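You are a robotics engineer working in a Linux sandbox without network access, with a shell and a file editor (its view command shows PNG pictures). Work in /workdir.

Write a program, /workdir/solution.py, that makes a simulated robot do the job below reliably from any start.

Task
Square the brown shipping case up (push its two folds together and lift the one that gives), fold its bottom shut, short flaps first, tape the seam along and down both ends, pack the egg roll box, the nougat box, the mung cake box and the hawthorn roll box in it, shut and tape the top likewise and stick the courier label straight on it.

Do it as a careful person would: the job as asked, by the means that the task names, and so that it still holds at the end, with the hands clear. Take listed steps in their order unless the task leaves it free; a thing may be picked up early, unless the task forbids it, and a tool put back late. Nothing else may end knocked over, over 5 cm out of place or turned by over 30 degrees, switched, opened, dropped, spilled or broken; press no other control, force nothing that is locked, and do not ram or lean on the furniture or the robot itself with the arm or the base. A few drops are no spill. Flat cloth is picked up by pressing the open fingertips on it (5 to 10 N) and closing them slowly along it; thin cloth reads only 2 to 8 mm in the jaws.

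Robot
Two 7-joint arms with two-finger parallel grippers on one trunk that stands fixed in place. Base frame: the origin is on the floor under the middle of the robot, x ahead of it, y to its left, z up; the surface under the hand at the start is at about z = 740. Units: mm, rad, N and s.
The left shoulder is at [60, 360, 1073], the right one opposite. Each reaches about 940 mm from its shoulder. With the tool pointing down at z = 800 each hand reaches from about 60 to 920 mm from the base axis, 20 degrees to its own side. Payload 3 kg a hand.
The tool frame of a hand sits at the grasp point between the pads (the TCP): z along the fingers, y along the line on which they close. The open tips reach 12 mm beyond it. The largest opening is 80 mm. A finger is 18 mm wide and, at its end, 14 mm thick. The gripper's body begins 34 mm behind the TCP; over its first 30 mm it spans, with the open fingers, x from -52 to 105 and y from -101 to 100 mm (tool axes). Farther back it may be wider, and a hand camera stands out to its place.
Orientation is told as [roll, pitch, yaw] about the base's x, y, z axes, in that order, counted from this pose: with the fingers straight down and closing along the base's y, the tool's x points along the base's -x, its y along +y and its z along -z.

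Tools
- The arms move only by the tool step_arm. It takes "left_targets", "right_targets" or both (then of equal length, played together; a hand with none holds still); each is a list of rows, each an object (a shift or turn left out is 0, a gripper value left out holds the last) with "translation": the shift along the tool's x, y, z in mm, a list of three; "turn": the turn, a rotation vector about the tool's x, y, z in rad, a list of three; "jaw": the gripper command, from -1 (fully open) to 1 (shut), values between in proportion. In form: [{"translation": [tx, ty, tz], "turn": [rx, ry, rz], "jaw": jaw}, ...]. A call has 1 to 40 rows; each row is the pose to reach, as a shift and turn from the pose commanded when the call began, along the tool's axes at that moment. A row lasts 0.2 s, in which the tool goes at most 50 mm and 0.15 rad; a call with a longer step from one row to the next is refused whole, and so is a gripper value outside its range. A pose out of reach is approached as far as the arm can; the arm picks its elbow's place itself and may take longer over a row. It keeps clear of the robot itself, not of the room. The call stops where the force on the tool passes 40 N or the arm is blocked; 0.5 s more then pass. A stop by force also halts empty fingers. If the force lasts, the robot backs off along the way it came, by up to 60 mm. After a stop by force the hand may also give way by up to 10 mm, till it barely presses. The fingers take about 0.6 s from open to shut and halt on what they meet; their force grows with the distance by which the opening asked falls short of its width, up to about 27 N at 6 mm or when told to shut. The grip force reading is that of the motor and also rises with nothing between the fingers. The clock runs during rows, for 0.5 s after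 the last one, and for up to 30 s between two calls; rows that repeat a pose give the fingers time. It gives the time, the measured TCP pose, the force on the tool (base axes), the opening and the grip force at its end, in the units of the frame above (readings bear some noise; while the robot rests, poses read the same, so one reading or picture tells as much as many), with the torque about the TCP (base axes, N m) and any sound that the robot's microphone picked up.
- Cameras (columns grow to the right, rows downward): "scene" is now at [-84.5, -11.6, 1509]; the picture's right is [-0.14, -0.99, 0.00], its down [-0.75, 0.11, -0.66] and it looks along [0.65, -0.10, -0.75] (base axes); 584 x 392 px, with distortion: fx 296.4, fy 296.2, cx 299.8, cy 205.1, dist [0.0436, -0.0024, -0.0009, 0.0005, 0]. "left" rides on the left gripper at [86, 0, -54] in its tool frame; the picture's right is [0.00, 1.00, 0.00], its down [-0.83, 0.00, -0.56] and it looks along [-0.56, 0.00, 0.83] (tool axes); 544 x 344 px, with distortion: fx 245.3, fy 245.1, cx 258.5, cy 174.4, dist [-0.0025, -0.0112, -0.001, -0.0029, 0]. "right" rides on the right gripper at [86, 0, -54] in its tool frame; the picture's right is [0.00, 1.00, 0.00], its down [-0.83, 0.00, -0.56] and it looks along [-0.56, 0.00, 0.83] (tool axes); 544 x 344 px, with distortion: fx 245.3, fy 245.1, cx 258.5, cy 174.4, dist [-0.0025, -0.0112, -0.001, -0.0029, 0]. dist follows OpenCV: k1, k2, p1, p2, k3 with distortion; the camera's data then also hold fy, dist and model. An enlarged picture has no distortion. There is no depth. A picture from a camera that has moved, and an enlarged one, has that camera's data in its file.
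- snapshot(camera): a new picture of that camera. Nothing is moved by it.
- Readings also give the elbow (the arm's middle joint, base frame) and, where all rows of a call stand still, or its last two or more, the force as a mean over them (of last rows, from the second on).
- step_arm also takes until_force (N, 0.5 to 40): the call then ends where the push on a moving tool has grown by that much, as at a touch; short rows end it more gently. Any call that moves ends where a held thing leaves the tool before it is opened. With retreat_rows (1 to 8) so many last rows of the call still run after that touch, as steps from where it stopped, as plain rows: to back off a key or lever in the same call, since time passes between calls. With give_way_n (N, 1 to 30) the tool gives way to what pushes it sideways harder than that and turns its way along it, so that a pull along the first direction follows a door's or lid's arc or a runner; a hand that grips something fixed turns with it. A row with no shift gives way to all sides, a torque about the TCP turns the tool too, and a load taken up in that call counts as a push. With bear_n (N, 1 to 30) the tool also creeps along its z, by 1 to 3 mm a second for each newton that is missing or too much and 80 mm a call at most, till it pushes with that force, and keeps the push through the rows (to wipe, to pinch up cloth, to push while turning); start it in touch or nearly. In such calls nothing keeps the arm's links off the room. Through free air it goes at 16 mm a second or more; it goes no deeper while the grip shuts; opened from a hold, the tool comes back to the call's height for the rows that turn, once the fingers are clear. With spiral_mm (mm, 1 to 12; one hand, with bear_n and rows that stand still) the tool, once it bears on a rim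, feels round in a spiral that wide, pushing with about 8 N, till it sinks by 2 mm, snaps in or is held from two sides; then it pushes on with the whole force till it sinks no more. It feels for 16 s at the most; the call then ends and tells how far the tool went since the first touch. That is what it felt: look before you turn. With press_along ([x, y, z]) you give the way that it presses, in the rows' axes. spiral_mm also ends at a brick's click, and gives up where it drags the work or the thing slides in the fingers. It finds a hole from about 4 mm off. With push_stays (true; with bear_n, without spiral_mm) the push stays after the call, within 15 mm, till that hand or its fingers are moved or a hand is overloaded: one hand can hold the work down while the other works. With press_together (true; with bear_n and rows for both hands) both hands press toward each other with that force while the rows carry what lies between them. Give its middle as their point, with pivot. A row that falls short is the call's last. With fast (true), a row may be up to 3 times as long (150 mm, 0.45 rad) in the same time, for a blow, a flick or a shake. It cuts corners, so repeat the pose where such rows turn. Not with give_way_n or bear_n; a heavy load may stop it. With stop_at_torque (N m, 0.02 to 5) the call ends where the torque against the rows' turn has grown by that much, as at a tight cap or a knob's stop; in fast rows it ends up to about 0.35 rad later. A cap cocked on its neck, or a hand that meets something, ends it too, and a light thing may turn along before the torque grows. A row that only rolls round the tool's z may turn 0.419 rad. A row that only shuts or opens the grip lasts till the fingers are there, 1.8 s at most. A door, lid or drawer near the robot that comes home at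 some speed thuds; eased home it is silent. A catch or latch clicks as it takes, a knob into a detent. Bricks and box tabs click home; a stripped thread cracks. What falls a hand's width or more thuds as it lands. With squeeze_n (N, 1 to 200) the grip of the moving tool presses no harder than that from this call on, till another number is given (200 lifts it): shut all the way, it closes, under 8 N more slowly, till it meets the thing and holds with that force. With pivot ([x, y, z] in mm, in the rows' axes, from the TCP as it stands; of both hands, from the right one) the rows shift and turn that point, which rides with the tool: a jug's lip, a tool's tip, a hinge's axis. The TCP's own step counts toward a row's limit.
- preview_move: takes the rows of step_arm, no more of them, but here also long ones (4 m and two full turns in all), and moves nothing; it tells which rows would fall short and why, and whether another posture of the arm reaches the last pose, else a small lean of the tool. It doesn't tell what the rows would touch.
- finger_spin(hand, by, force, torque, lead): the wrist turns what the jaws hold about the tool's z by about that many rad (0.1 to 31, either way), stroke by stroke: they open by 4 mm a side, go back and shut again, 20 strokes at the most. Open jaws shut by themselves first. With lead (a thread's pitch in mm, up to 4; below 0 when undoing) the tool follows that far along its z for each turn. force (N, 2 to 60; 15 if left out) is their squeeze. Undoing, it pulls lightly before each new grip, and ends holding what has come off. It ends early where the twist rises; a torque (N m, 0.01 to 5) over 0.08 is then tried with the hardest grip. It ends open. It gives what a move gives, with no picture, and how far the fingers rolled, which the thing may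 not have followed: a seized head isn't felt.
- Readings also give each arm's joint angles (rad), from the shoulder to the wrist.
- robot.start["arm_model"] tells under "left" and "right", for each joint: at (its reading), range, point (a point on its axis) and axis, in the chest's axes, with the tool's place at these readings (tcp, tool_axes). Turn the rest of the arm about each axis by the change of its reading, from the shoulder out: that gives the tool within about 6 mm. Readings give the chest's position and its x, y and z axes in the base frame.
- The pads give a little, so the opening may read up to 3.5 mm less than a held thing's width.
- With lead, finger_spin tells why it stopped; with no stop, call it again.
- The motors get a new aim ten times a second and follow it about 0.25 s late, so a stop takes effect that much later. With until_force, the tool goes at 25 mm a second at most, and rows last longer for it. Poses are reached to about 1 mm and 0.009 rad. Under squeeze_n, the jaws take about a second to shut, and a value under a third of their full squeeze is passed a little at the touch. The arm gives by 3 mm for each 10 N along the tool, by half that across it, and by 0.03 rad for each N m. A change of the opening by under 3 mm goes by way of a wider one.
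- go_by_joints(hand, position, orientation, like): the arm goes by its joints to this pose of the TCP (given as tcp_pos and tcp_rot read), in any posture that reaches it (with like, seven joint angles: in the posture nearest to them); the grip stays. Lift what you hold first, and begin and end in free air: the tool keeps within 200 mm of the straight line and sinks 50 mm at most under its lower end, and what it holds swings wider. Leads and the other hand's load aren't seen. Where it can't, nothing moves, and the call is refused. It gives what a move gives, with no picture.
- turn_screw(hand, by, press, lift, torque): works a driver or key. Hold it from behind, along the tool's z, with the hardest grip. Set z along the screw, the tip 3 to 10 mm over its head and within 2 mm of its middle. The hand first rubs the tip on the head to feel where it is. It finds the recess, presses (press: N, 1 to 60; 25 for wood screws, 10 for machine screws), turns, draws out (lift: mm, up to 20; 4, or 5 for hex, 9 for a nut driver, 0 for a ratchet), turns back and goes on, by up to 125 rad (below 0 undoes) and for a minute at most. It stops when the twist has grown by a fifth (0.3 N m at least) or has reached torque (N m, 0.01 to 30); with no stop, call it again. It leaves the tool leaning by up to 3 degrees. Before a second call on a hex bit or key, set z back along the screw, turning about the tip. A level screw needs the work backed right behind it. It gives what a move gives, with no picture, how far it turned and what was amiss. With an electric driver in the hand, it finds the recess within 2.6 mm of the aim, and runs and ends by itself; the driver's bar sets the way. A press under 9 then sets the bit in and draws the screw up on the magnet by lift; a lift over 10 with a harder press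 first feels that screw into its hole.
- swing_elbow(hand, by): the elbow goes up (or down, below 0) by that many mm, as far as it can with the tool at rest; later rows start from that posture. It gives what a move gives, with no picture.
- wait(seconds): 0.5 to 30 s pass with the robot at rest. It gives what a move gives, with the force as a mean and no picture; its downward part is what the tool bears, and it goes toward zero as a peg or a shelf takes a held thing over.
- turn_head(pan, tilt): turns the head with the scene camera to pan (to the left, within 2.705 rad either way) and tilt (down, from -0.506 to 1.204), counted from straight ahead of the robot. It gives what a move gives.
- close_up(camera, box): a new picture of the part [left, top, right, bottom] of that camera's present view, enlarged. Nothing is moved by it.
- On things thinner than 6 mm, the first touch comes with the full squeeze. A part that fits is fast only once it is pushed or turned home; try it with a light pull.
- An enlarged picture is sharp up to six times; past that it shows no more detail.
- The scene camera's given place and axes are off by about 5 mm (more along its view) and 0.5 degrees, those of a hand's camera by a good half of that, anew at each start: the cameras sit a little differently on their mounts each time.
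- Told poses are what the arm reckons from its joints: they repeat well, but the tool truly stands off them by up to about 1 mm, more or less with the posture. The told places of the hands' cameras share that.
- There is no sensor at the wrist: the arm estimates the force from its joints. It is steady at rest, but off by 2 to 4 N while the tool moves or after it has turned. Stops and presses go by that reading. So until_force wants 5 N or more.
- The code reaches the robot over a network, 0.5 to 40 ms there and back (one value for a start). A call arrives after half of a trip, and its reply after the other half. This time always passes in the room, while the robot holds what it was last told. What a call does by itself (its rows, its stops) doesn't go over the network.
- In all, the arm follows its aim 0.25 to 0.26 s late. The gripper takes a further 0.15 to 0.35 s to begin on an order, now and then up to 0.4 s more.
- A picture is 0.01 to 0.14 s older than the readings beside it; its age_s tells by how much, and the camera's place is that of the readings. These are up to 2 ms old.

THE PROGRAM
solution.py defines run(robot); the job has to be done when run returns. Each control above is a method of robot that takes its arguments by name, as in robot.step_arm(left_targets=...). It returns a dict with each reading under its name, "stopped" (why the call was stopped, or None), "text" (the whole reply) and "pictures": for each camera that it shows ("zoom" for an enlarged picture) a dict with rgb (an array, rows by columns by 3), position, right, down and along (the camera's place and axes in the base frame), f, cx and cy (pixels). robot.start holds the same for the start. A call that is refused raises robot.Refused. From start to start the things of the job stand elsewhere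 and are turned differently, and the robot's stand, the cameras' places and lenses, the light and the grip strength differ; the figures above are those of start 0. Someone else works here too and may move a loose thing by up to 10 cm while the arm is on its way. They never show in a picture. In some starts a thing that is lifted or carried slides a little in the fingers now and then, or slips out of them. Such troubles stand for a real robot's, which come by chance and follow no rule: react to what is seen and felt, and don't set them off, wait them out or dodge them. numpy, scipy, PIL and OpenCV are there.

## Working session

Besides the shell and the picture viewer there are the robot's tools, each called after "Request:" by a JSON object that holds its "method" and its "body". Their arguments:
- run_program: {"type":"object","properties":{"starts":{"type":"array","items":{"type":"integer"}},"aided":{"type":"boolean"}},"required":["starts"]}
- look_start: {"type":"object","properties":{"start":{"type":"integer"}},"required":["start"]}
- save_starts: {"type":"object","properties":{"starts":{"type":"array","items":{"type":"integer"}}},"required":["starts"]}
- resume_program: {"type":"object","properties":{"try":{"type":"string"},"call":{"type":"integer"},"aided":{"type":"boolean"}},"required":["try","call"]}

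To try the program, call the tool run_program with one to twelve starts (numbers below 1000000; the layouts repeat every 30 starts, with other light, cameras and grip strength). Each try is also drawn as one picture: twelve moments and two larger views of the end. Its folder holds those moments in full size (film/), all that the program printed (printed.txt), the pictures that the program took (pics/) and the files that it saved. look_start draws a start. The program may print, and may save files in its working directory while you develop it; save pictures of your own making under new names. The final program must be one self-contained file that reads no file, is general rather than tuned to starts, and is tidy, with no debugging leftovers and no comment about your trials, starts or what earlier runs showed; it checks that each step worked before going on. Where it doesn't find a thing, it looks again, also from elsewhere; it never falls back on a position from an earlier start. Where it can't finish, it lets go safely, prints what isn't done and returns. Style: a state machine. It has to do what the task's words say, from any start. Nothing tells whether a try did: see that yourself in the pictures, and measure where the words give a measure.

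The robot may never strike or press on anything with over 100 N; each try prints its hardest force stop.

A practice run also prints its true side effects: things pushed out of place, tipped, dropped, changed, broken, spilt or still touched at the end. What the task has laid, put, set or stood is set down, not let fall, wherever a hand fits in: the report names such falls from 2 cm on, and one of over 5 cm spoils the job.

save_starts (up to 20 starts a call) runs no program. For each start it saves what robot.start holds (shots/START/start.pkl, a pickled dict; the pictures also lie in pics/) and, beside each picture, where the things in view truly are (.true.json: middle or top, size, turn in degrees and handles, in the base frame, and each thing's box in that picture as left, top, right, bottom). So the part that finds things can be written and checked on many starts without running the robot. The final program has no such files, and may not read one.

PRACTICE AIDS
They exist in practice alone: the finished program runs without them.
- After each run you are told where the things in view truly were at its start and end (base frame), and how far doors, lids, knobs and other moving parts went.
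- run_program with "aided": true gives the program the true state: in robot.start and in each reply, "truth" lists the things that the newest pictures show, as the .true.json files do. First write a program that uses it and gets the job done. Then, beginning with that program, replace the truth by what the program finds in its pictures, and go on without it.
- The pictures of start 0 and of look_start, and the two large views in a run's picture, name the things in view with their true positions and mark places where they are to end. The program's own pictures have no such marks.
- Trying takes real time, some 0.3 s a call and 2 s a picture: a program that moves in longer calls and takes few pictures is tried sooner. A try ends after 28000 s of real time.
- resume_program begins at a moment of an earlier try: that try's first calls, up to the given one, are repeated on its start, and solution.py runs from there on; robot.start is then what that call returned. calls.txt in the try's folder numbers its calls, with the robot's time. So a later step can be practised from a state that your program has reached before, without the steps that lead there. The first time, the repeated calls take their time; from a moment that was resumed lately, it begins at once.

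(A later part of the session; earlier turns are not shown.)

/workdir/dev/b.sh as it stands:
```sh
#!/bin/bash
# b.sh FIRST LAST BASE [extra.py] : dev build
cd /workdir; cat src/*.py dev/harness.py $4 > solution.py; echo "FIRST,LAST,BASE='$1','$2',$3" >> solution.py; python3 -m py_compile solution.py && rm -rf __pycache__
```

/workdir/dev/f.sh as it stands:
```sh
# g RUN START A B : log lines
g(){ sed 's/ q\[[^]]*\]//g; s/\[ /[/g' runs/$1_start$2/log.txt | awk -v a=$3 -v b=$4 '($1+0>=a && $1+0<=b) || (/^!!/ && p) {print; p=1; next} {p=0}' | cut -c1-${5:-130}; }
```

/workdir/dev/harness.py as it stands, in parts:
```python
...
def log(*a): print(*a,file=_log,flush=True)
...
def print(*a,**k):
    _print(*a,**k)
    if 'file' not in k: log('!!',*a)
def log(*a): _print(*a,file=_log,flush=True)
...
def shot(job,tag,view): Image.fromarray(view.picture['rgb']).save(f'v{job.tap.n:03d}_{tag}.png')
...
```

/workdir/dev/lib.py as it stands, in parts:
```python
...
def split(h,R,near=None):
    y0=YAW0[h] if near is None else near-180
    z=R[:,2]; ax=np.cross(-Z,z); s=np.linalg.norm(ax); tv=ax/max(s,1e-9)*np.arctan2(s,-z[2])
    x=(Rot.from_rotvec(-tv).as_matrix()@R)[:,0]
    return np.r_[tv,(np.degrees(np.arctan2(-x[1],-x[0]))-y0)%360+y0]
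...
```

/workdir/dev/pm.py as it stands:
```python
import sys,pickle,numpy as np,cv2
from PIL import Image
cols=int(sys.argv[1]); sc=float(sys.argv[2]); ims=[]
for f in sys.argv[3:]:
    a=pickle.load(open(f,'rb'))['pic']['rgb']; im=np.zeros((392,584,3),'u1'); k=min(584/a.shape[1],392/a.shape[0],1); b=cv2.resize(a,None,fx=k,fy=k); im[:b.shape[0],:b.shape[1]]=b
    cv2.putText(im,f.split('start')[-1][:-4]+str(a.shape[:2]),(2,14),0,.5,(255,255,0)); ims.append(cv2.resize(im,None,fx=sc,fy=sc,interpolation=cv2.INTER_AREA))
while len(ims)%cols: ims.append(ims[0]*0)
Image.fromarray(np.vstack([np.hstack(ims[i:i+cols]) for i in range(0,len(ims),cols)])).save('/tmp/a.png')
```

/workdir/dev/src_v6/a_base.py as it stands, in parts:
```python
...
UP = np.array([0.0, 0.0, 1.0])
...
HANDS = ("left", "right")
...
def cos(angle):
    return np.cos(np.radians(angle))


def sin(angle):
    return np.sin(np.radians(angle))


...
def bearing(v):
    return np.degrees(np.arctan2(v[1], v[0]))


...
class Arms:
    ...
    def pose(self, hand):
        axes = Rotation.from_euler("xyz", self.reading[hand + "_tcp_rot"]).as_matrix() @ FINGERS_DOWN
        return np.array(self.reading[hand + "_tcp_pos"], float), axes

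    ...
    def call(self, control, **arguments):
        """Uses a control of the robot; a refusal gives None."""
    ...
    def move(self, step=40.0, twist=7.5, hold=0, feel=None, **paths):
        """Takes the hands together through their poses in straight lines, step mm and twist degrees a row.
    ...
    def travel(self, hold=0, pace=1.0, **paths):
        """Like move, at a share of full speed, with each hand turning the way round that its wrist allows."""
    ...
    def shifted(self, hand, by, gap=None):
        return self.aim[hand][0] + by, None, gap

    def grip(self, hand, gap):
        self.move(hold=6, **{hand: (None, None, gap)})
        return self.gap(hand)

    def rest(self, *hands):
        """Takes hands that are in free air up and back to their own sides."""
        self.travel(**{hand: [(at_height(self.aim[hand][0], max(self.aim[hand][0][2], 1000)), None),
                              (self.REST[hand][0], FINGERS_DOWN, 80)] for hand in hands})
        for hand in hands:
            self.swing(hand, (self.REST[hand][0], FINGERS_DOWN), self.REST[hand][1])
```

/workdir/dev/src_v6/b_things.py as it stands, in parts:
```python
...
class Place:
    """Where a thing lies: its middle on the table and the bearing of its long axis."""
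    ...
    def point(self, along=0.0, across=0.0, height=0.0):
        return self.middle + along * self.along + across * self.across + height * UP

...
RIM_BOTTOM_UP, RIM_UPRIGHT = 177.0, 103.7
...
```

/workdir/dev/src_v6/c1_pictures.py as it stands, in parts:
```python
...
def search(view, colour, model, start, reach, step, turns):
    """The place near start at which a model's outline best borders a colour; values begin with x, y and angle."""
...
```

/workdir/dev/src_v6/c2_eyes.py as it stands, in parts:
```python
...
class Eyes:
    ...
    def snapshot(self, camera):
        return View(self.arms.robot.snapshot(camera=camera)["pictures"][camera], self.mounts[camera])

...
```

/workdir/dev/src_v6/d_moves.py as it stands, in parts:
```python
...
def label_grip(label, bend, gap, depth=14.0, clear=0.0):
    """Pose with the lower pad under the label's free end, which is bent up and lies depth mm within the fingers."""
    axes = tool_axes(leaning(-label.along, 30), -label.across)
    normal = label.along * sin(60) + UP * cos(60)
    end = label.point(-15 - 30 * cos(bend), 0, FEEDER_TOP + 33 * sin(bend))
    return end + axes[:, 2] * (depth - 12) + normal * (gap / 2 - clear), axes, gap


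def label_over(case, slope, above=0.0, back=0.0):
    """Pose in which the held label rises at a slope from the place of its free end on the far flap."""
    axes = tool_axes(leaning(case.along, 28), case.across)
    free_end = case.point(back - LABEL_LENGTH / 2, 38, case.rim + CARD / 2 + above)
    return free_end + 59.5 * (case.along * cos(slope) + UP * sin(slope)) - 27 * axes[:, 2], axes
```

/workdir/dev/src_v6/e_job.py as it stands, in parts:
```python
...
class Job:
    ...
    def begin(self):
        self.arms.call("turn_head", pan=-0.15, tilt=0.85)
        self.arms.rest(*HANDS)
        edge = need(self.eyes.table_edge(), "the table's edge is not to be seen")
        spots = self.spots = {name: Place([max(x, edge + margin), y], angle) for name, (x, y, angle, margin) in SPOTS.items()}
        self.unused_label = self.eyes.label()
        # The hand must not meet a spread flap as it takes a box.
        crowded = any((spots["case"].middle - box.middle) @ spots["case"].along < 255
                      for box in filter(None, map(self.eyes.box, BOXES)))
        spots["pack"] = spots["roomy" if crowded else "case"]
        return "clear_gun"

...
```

```bash
cd /workdir; . dev/f.sh; sed -n 500,508p runs/077_start18/log.txt | cut -c1-200; ls runs/077_start18/d4[6-8]*.pkl | xargs -n1 basename | tr '\n' ' '; python3 dev/pm.py 3 1 runs/077_start18/d46[2-7]*.pkl runs/077_start18/d472*.pkl runs/077_start18/d481*.pkl runs/077_start18/d483*.pkl; echo; for f in runs/07[5-7]_start*/log.txt; do echo -n "${f:5:12} "; grep -A4 "SEE label" $f | grep "SEE label" | tail -1 | sed 's/.*err/err/' | cut -c1-24 | tr '\n' ' '; python3 - $f <<'E'
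import re,sys,numpy as np
L=open(sys.argv[1]).read().split('\n')
for i,l in enumerate(L):
    if 'MOVED courier label' in l and 'pick_label' in L[i-1]:
        p=np.array(re.search(r'R\[([^\]]*)\]',L[i-1]).group(1).split(),float)
        m=re.search(r'-> \[([^\]]*)\] (\S+) tilt (\S+)',l); c=np.array(m.group(1).split(','),float); a=np.radians(float(m.group(2))+90)
        d=c-p; print('held',np.round([d[0]*np.cos(a)+d[1]*np.sin(a),-d[0]*np.sin(a)+d[1]*np.cos(a),d[2]],1),'tilt',m.group(3),end=' ')
print()
E
done
```

```text
459 MOVED case [538.0, -196.0, 792.0] -122.0 -> [560.0, -147.0, 792.0] -90.0 tilt 90
459 MOVED egg roll box [497.0, -117.0, 766.0] -29.0 -> [484.0, -102.0, 766.0] 3.0 tilt 0
459 MOVED nougat box [450.0, -193.0, 762.0] -32.0 -> [484.0, -191.0, 762.0] 0.0 tilt 0
459 MOVED mung cake box [452.0, -192.0, 794.0] -32.0 -> [485.0, -189.0, 794.0] 0.0 tilt 0
459 MOVED hawthorn roll box [499.0, -114.0, 803.0] -32.0 -> [483.0, -98.0, 803.0] 0.0 tilt 0
459 SEE standing_case  [ 483.2 -147.8] -89.9 flaps=[103.1 90. 83.1 90.3] err[-0.1 2.4 0.1] [0.95] z792.0 bBf=90 btf=90 bw=92 ftf=90 rtf=90 rw=88
460 SEE label  [ 823.6 -167.5] 29.5 err[-0.4 0.5 -0.5] [1.0] tilt0 z[814.0, 816.0]
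461 pick_label R[ 785.3 -189.5 975.8] F[ 0. -1. 0.] g79.4 q[ 0.1 0.7 0.2 1.2 -0.2 1.2 -0.2] 
463 SEE label  [ 826.6 -168.2] 29.7 err[ 2.6 -0.2 -0.3] [0.98] tilt0 z[814.0, 816.0]
d460_label_zoom.pkl d462_pick_label_right.pkl d463_label_right.pkl d465_label_right.pkl d467_label_right.pkl d472_standing_case_zoom.pkl d481_stuck_label_zoom.pkl d483_stuck_label_right.pkl d487_stuck_label_right.pkl 
075_start0/l err[ 1.3 0.2 -0. ] [0.89 held [ 20.2   0.7 -40.1] tilt 64 
075_start15/ err[ 0.1 -0.6 -0.1] [1.0 held [ 20.2   1.5 -40.1] tilt 64 
075_start18/ 
075_start19/ err[-0.1 -1.7 0. ] [1.0] held [ 21.1   1.6 -40.7] tilt 64 
075_start31/ err[-0.8 -0.7 0.6] [1.0] held [ 21.    1.2 -40.6] tilt 64 
075_start4/l err[ 0.5 -0. 0.5] [1.0]  held [ 19.7  -1.  -41.4] tilt 63 
075_start42/ err[-0.5 2. 0.4] [1.0] t held [ 20.2  -2.1 -40.4] tilt 64 
075_start7/l err[-1.6 -0.4 0.2] [1.0] held [ 16.1  -0.3 -33.1] tilt 64 
075_start8/l err[ 0.1 -0.8 0.6] [0.98 held [ 14.1   0.7 -30.5] tilt 64 
075_start9/l err[ 0.1 1. -0.2] [1.0]  held [ 21.2  -2.7 -41. ] tilt 64 
076_start18/ err[ 7.2 3.6 -0.4] [0.98 
076_start19/ err[-0.5 -1.3 0. ] [1.0] held [ 20.7   0.9 -40. ] tilt 64 
076_start32/ err[-0.9 1. 0.3] [1.0] t held [ 20.6   0.2 -40.4] tilt 63 
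076_start34/ err[-0.4 0.4 0.2] [0.98] held [ 20.6  -1.  -40. ] tilt 63 
076_start36/ err[ 1.5 0. -0.1] [1.0]  held [ 19.6   0.8 -41.3] tilt 64 
076_start38/ err[-0.5 0.3 0.2] [0.96] held [ 20.4  -0.4 -40. ] tilt 64 
076_start44/ err[-0.4 0.2 0.6] [1.0]  held [ 20.5   0.2 -40.1] tilt 63 
076_start45/ err[ 0.1 -0.1 -0. ] [0.9 held [ 21.3  -0.4 -41.1] tilt 64 
076_start46/ err[0.5 0.8 0.5] [1.0] t held [ 20.2  -0.2 -41.3] tilt 64 
076_start7/l err[-1.5 -0.6 0.1] [1.0] held [ 21.3   0.1 -40.3] tilt 64 
077_start18/ 604 SEE label  None true held [ 14.3  -2.5 -29.4] tilt 63 
077_start30/ err[-0.9 0.5 0.1] [1.0]  held [ 20.2  -0.8 -40.3] tilt 64 
077_start33/ err[-0.7 0.1 0.6] [1.0]  held [ 21.   -0.  -40.5] tilt 64 
077_start35/ err[-1.2 -0.1 0.5] [1.0] held [ 21.    0.6 -40.1] tilt 63 
077_start37/ err[0.3 0.3 0. ] [1.0] t held [ 20.4  -0.7 -40.4] tilt 64 
077_start39/ err[0.3 0.6 0.1] [1.0] t held [ 21.1  -1.  -39.9] tilt 64 
077_start40/ err[-0.6 0.1 0.2] [1.0]  held [ 20.6  -0.5 -41. ] tilt 64 
077_start41/ err[-0.4 0.7 0.2] [1.0]  held [ 15.9  -0.6 -31.7] tilt 63 
077_start48/ err[-0.1 0.1 0.2] [0.98] held [ 21.2  -0.  -40.5] tilt 63 
077_start9/l err[ 0.7 1.2 -0.2] [1.0] held [ 14.9  -0.7 -29.9] tilt 64 
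```

View /tmp/a.png

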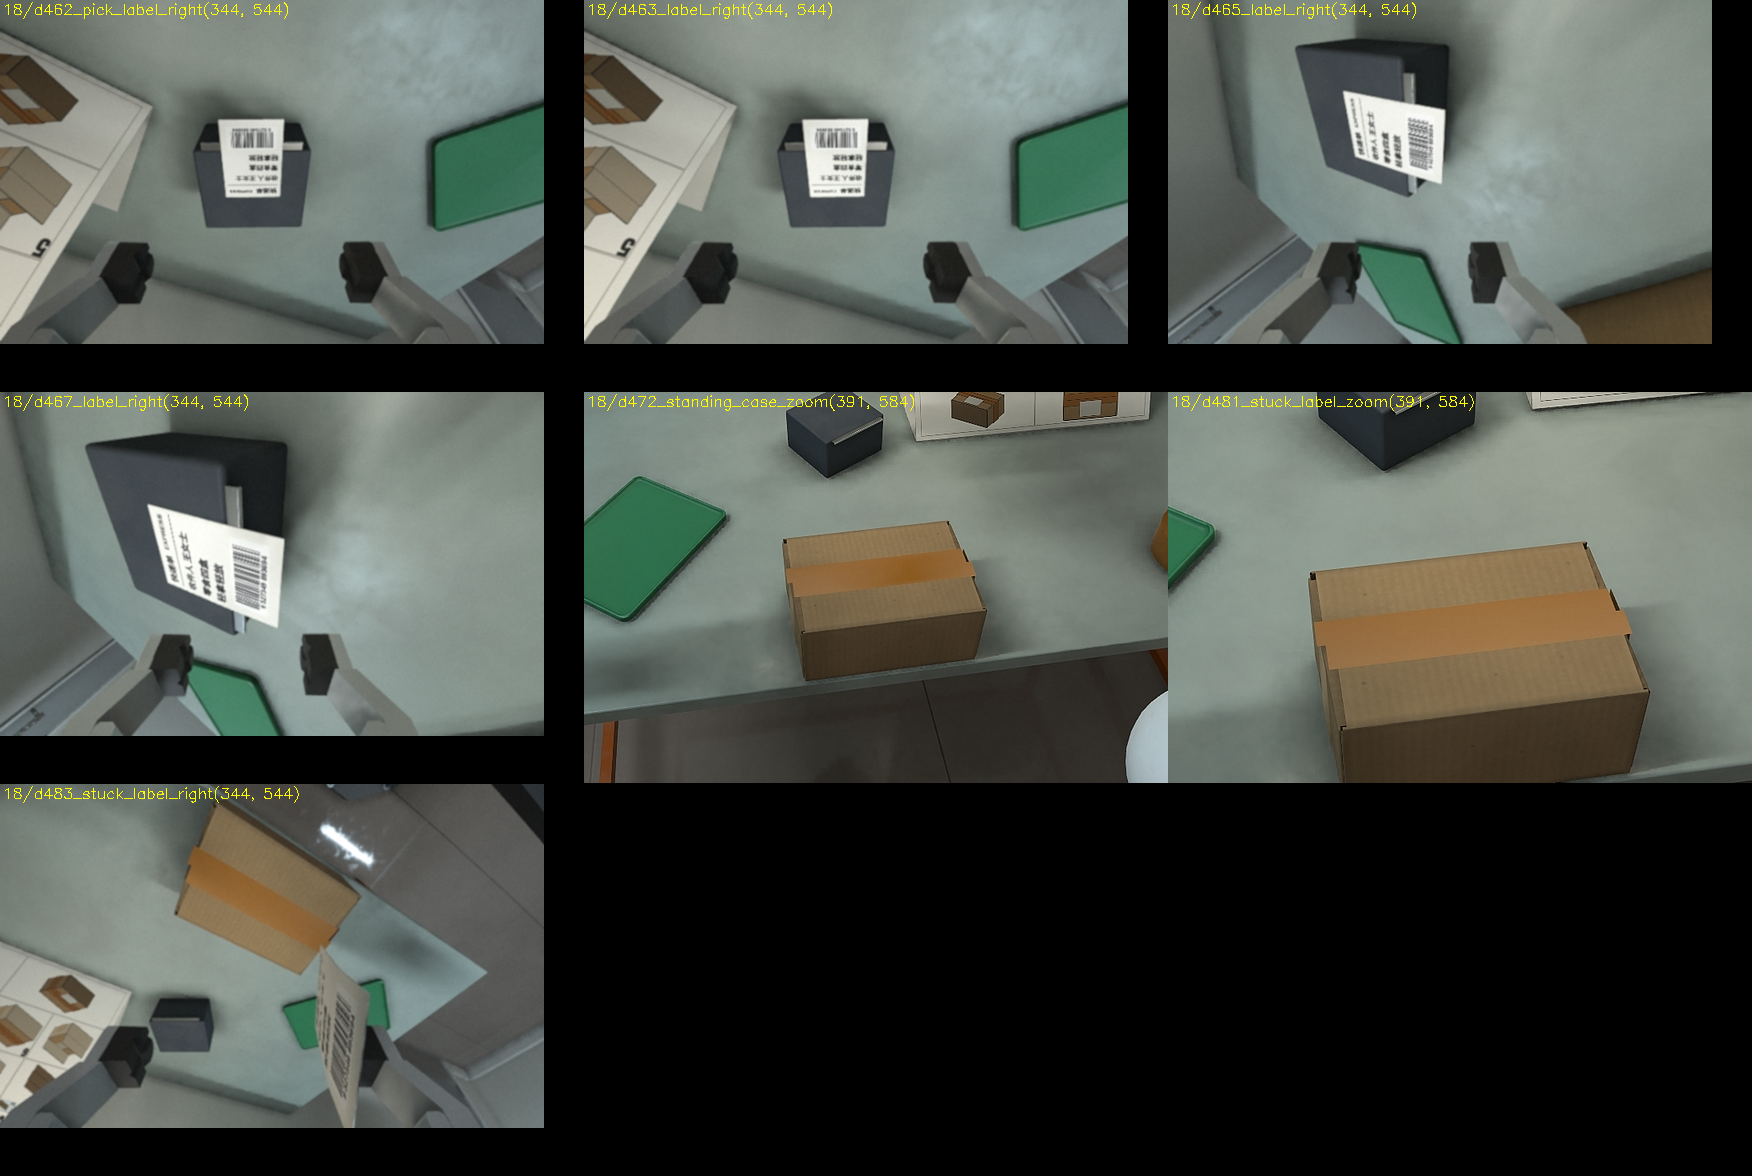

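```bash
cd /workdir; cat > dev/z1.py <<'E'

def setup(job):
    arms=job.arms
    def see(tag):
        shot(job,tag,job.eyes.snapshot('right')); t=job.tap.now.get('courier label'); log('  LABEL',tag,t and (t['centre'],t['yaw'],t['tilt'],t['foot_top_z']))
    def label():
        case=Place([483.2,-148],-89.9,rim=RIM_UPRIGHT)
        arms.travel(right=[label_over(case, 62, 70), label_over(case, 62, 12)]); see('a')
        arms.move(right=[label_over(case, slope, 1) for slope in (62, 52, 42, 32, 22, 12, 2)], step=4, hold=2); see('b')
        arms.grip("right", 10); see('c')
        arms.move(right=[label_over(case, 2, 2, 12)], step=3); see('d')
        arms.move(right=[label_over(case, 2, 3, 25)], step=3); see('e')
        arms.move(right=[label_over(case, 2, 3, 38)], step=3); see('f')
        arms.move(right=label_over(case, 2, 60, 60), step=15); see('g')
    job.label=label
E
dev/b.sh label none 471 dev/z1.py; cat dev/mont.py
```

```text
#!/usr/bin/env python3
"""mont.py out.png cols scale files..."""
import sys
from PIL import Image, ImageDraw
out,cols,scale=sys.argv[1],int(sys.argv[2]),float(sys.argv[3]); fs=sys.argv[4:]
ims=[Image.open(f).convert('RGB') for f in fs]
ims=[i.resize((int(i.width*scale),int(i.height*scale)),Image.LANCZOS) for i in ims]
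W=max(i.width for i in ims);H=max(i.height for i in ims)
rows=(len(ims)+cols-1)//cols
M=Image.new('RGB',(W*cols,H*rows))
for k,(i,f) in enumerate(zip(ims,fs)):
    ImageDraw.Draw(i).text((3,3),f.split('/')[-1],fill=(255,255,0))
    M.paste(i,((k%cols)*W,(k//cols)*H))
M.save(out)
```

Request:
{"method": "resume_program", "body": {"try": "077_start18", "call": 471, "aided": true}}

```text
start 18: the program ran to its end; ended at 963 s after 16 calls; force stops 0; side effects: none; picture: runs/078_start18/film.png
truly, at the start (base frame, mm): brown shipping case middle [609.0, -204.0, 742.0], turned -84.0 degrees; egg roll box middle [659.0, 253.0, 767.0], turned -35.0 degrees; brown shipping case inside top [565.0, -208.0, 818.0], turned -84.0 degrees; nougat box middle [608.0, 187.0, 763.0], turned -40.0 degrees; mung cake box middle [752.0, 180.0, 765.0], turned -41.0 degrees; hawthorn roll box middle [701.0, 114.0, 766.0], turned -36.0 degrees; courier label middle [824.0, -168.0, 815.0], turned -60.0 degrees; green order tray middle [680.0, 183.0, 746.0], turned -128.0 degrees; brown shipping case back bottom flap middle [536.0, -362.0, 751.0], turned to 0.0 degrees (shut 90.0, open 0.0); brown shipping case front bottom flap middle [521.0, -212.0, 742.0], turned to 0.0 degrees (shut 90.0, open 0.0); brown shipping case left bottom flap middle [521.0, -177.0, 748.0], turned to 0.0 degrees (shut 90.0, open 0.0); brown shipping case back wall middle [624.0, -353.0, 751.0], turned to 178.0 degrees (shut 90.0, open 0.0); brown shipping case left wall middle [606.0, -169.0, 748.0], turned to 2.0 degrees (shut 90.0, open 0.0); brown shipping case back top flap middle [712.0, -344.0, 751.0], turned to 0.0 degrees (shut 90.0, open 0.0); brown shipping case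 front top flap middle [698.0, -195.0, 742.0], turned to 0.0 degrees (shut 90.0, open 0.0); brown shipping case left top flap middle [690.0, -160.0, 748.0], turned to 0.0 degrees (shut 90.0, open 0.0)
truly, at the end (base frame, mm): brown shipping case middle [561.0, -147.0, 792.0], turned -89.0 degrees; egg roll box middle [486.0, -101.0, 766.0], turned 0.0 degrees; nougat box middle [487.0, -192.0, 762.0], turned 0.0 degrees; mung cake box middle [486.0, -190.0, 794.0], turned 1.0 degrees; hawthorn roll box middle [484.0, -99.0, 803.0], turned 0.0 degrees; courier label middle [524.0, -147.0, 845.0], turned 0.0 degrees; brown shipping case right top flap middle [483.0, -224.0, 839.0], turned to 89.7 degrees (shut 90.0, open 0.0); brown shipping case front top flap middle [523.0, -147.0, 843.0], turned to 89.9 degrees (shut 90.0, open 0.0); brown shipping case back top flap middle [446.0, -154.0, 843.0], turned to 89.9 degrees (shut 90.0, open 0.0); brown shipping case right wall middle [485.0, -262.0, 792.0], turned to 87.5 degrees (shut 90.0, open 0.0); brown shipping case left top flap middle [485.0, -77.0, 839.0], turned to 89.7 degrees (shut 90.0, open 0.0); brown shipping case back wall middle [407.0, -154.0, 792.0], turned to 92.5 degrees (shut 90.0, open 0.0); brown shipping case front bottom flap middle [523.0, -147.0, 742.0], turned to 90.0 degrees (shut 90.0, open 0.0); brown shipping case back bottom flap middle [446.0, -154.0, 742.0], turned to 90.0 degrees (shut 90.0, open 0.0); brown shipping case left wall middle [483.0, -39.0, 792.0], turned to 87.5 degrees (shut 90.0, open 0.0); brown shipping case left bottom flap middle [485.0, -77.0, 745.0], turned to 89.7 degrees (shut 90.0, open 0.0)
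truly, parts that move: brown shipping case back bottom flap turns from 90 (shut) to 0 (open) degrees: 0 at the start, -63.4 to 90.4 on the way, 90 at the end; brown shipping case front bottom flap turns from 90 (shut) to 0 (open) degrees: 0 at the start, -63 to 90.2 on the way, 90 at the end; brown shipping case left bottom flap turns from 90 (shut) to 0 (open) degrees: 0 at the start, 0 to 118.1 on the way, 89.7 at the end; brown shipping case back wall turns from 90 (shut) to 0 (open) degrees: 178 at the start, 45.5 to 178 on the way, 92.5 at the end; brown shipping case left wall turns from 90 (shut) to 0 (open) degrees: 2 at the start, 2 to 134.5 on the way, 87.5 at the end; brown shipping case back top flap turns from 90 (shut) to 0 (open) degrees: 0 at the start, -87.5 to 90.1 on the way, 89.9 at the end; brown shipping case front top flap turns from 90 (shut) to 0 (open) degrees: 0 at the start, -87.2 to 90.4 on the way, 89.9 at the end; brown shipping case left top flap turns from 90 (shut) to 0 (open) degrees: 0 at the start, -62.5 to 102.6 on the way, 89.7 at the end
```

```bash
cd /workdir; cut -c1-200 runs/078_start18/log.txt | sed 's/q\[[^]]*\]//g'; python3 dev/mont.py /tmp/a.png 4 0.8 runs/078_start18/v4*.png; tail -3 runs/078_start18/calls.txt; sed -n 468,472p runs/077_start18/calls.txt
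```

```text
472 label R[ 521.4 -144.4 933.8] F[ 2. -2. 1.] g0.4  
  LABEL a ([523.0, -125.0, 893.0], 0.0, 66, [852.0, 934.0])
474 label R[ 521.8 -175.8 872.1] F[ 3. -1. 1.] g0.4  
475 MOVED courier label [523.0, -125.0, 893.0] 0.0 -> [524.0, -139.0, 858.0] 0.0 tilt 1
  LABEL b ([524.0, -139.0, 858.0], 0.0, 1, [845.0, 872.0])
476 label R[ 521.9 -175.5 872.4] F[ 2. -1. 1.] g10.3  
  LABEL c ([524.0, -141.0, 857.0], 0.0, 0, [845.0, 870.0])
478 label R[ 522.4 -187.6 873.2] F[ 2. -1. 0.] g10.3  
479 MOVED courier label [524.0, -141.0, 857.0] 0.0 -> [524.0, -146.0, 855.0] 0.0 tilt 14
  LABEL d ([524.0, -146.0, 855.0], 0.0, 14, [845.0, 865.0])
480 label R[ 521.6 -200.1 874.6] F[ 2. -0. 1.] g10.3  
481 MOVED courier label [524.0, -146.0, 855.0] 0.0 -> [524.0, -147.0, 845.0] 0.0 tilt 0
  LABEL e ([524.0, -147.0, 845.0], 0.0, 0, [845.0, 845.0])
482 label R[ 522.1 -213.5 874.5] F[ 3. -2. 0.] g10.3  
  LABEL f ([524.0, -147.0, 845.0], 0.0, 0, [845.0, 845.0])
484 label R[ 521.5 -236. 931.4] F[ 2. -1. 0.] g10.3  
  LABEL g ([524.0, -147.0, 845.0], 0.0, 0, [845.0, 845.0])
== end at call 485 t 962.3 {}
END {'name': 'courier label', 'centre': [524.0, -147.0, 845.0], 'size': [60.0, 90.0, 0.0], 'yaw': 0.0, 'tilt': 0, 'foot_top_z': [845.0, 845.0]} {'name': 'brown shipping case', 'centre': [561.0, -147.0
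485 962.3 s snapshot
486 962.5 s snapshot
487 962.5 s close_up
468 930.8 s step_arm
469 932.5 s step_arm
470 938.0 s step_arm
471 942.3 s step_arm
472 942.3 s close_up
```

View /tmp/a.png

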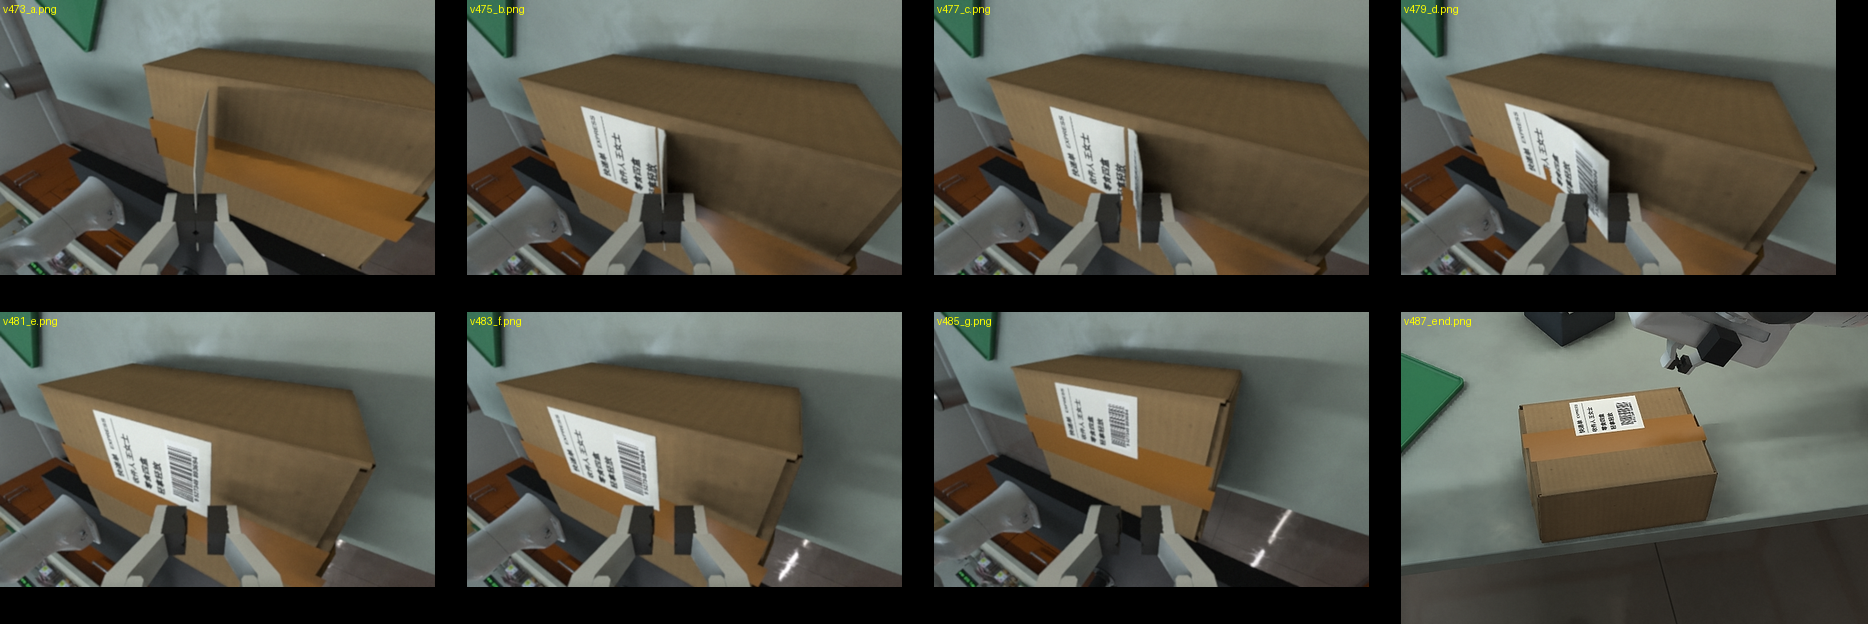

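```bash
cd /workdir; cat > dev/z2.py <<'E'

VARIANTS={-110:(27,0),-147:(25,0),-9:(27,1),-51:(25,1),-46:(14,1)}
def setup(job):
    arms=job.arms
    def see(tag):
        shot(job,tag,job.eyes.snapshot('right')); t=job.tap.now.get('courier label'); log('  LABEL',tag,t and (t['centre'],t['yaw'],t['tilt'],t['foot_top_z']))
    def label():
        arms.call("turn_head", pan=-0.15, tilt=0.85); arms.rest(*HANDS); job.eyes.snapshot('scene')
        t=job.tap.now['courier label']; label=Place(t['centre'],t['yaw']+90)
        depth,new=VARIANTS[min(VARIANTS,key=lambda y:abs(y-t['centre'][1]))]; log('VARIANT',depth,new)
        w=job.tap.now['brown shipping case back wall'.replace('brown shipping ','')]; l=job.tap.now['case left wall']
        wall=Place(w['centre'],bearing(np.subtract(w['centre'],l['centre']))); case=Place(wall.point(45,-38),wall.angle,rim=11.5)
        arms.travel(right=[(label_grip(label,0,46,-90,8)[0]+60*UP,label_grip(label,0,46)[1],46),label_grip(label, 0, 46, -35, 8)])
        arms.move(right=label_grip(label, 0, 46, -15, 8))
        arms.move(right=label_grip(label, 0, 46, 14, 5), step=6, hold=1)
        arms.move(right=[label_grip(label, bend, 46, 14+(depth-14)*bend/60) for bend in range(0, 61, 15)]
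                  + [label_grip(label, 60, gap, depth) for gap in (38, 30, 22, 14, 7, 0)], step=4, hold=5)
        arms.move(right=[arms.shifted("right", 25 * UP), arms.shifted("right", 140 * UP)], step=8)
        arms.travel(right=[label_over(case, 62, 150), label_over(case, 62, 12)]); see('a')
        t=job.tap.now.get('courier label'); log('  REACH',t and np.linalg.norm(t['centre']-arms.pose('right')[0]))
        arms.move(right=[label_over(case, slope, 1) for slope in (62, 52, 42, 32, 22, 12, 2)], step=4, hold=2)
        if new:
            arms.move(right=label_over(case, 2, -10, 2), step=1, hold=2, feel=6); see('b')
            arms.move(right=arms.shifted("right", 3*UP, 10), hold=6)
            arms.move(right=arms.shifted("right", 12*case.along), step=3); see('c')
            arms.move(right=arms.shifted("right", 26*case.along+2*UP), step=3); see('d')
        else:
            see('b'); arms.grip("right", 10)
            arms.move(right=[label_over(case, 2, 2, 12)], step=3); see('c')
            arms.move(right=[label_over(case, 2, 3, 38)], step=3); see('d')
        arms.move(right=label_over(case, 2, 60, 60), step=15); see('e')
    job.label=label
E
dev/b.sh label none 0 dev/z2.py
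```

```text
(no output)
```

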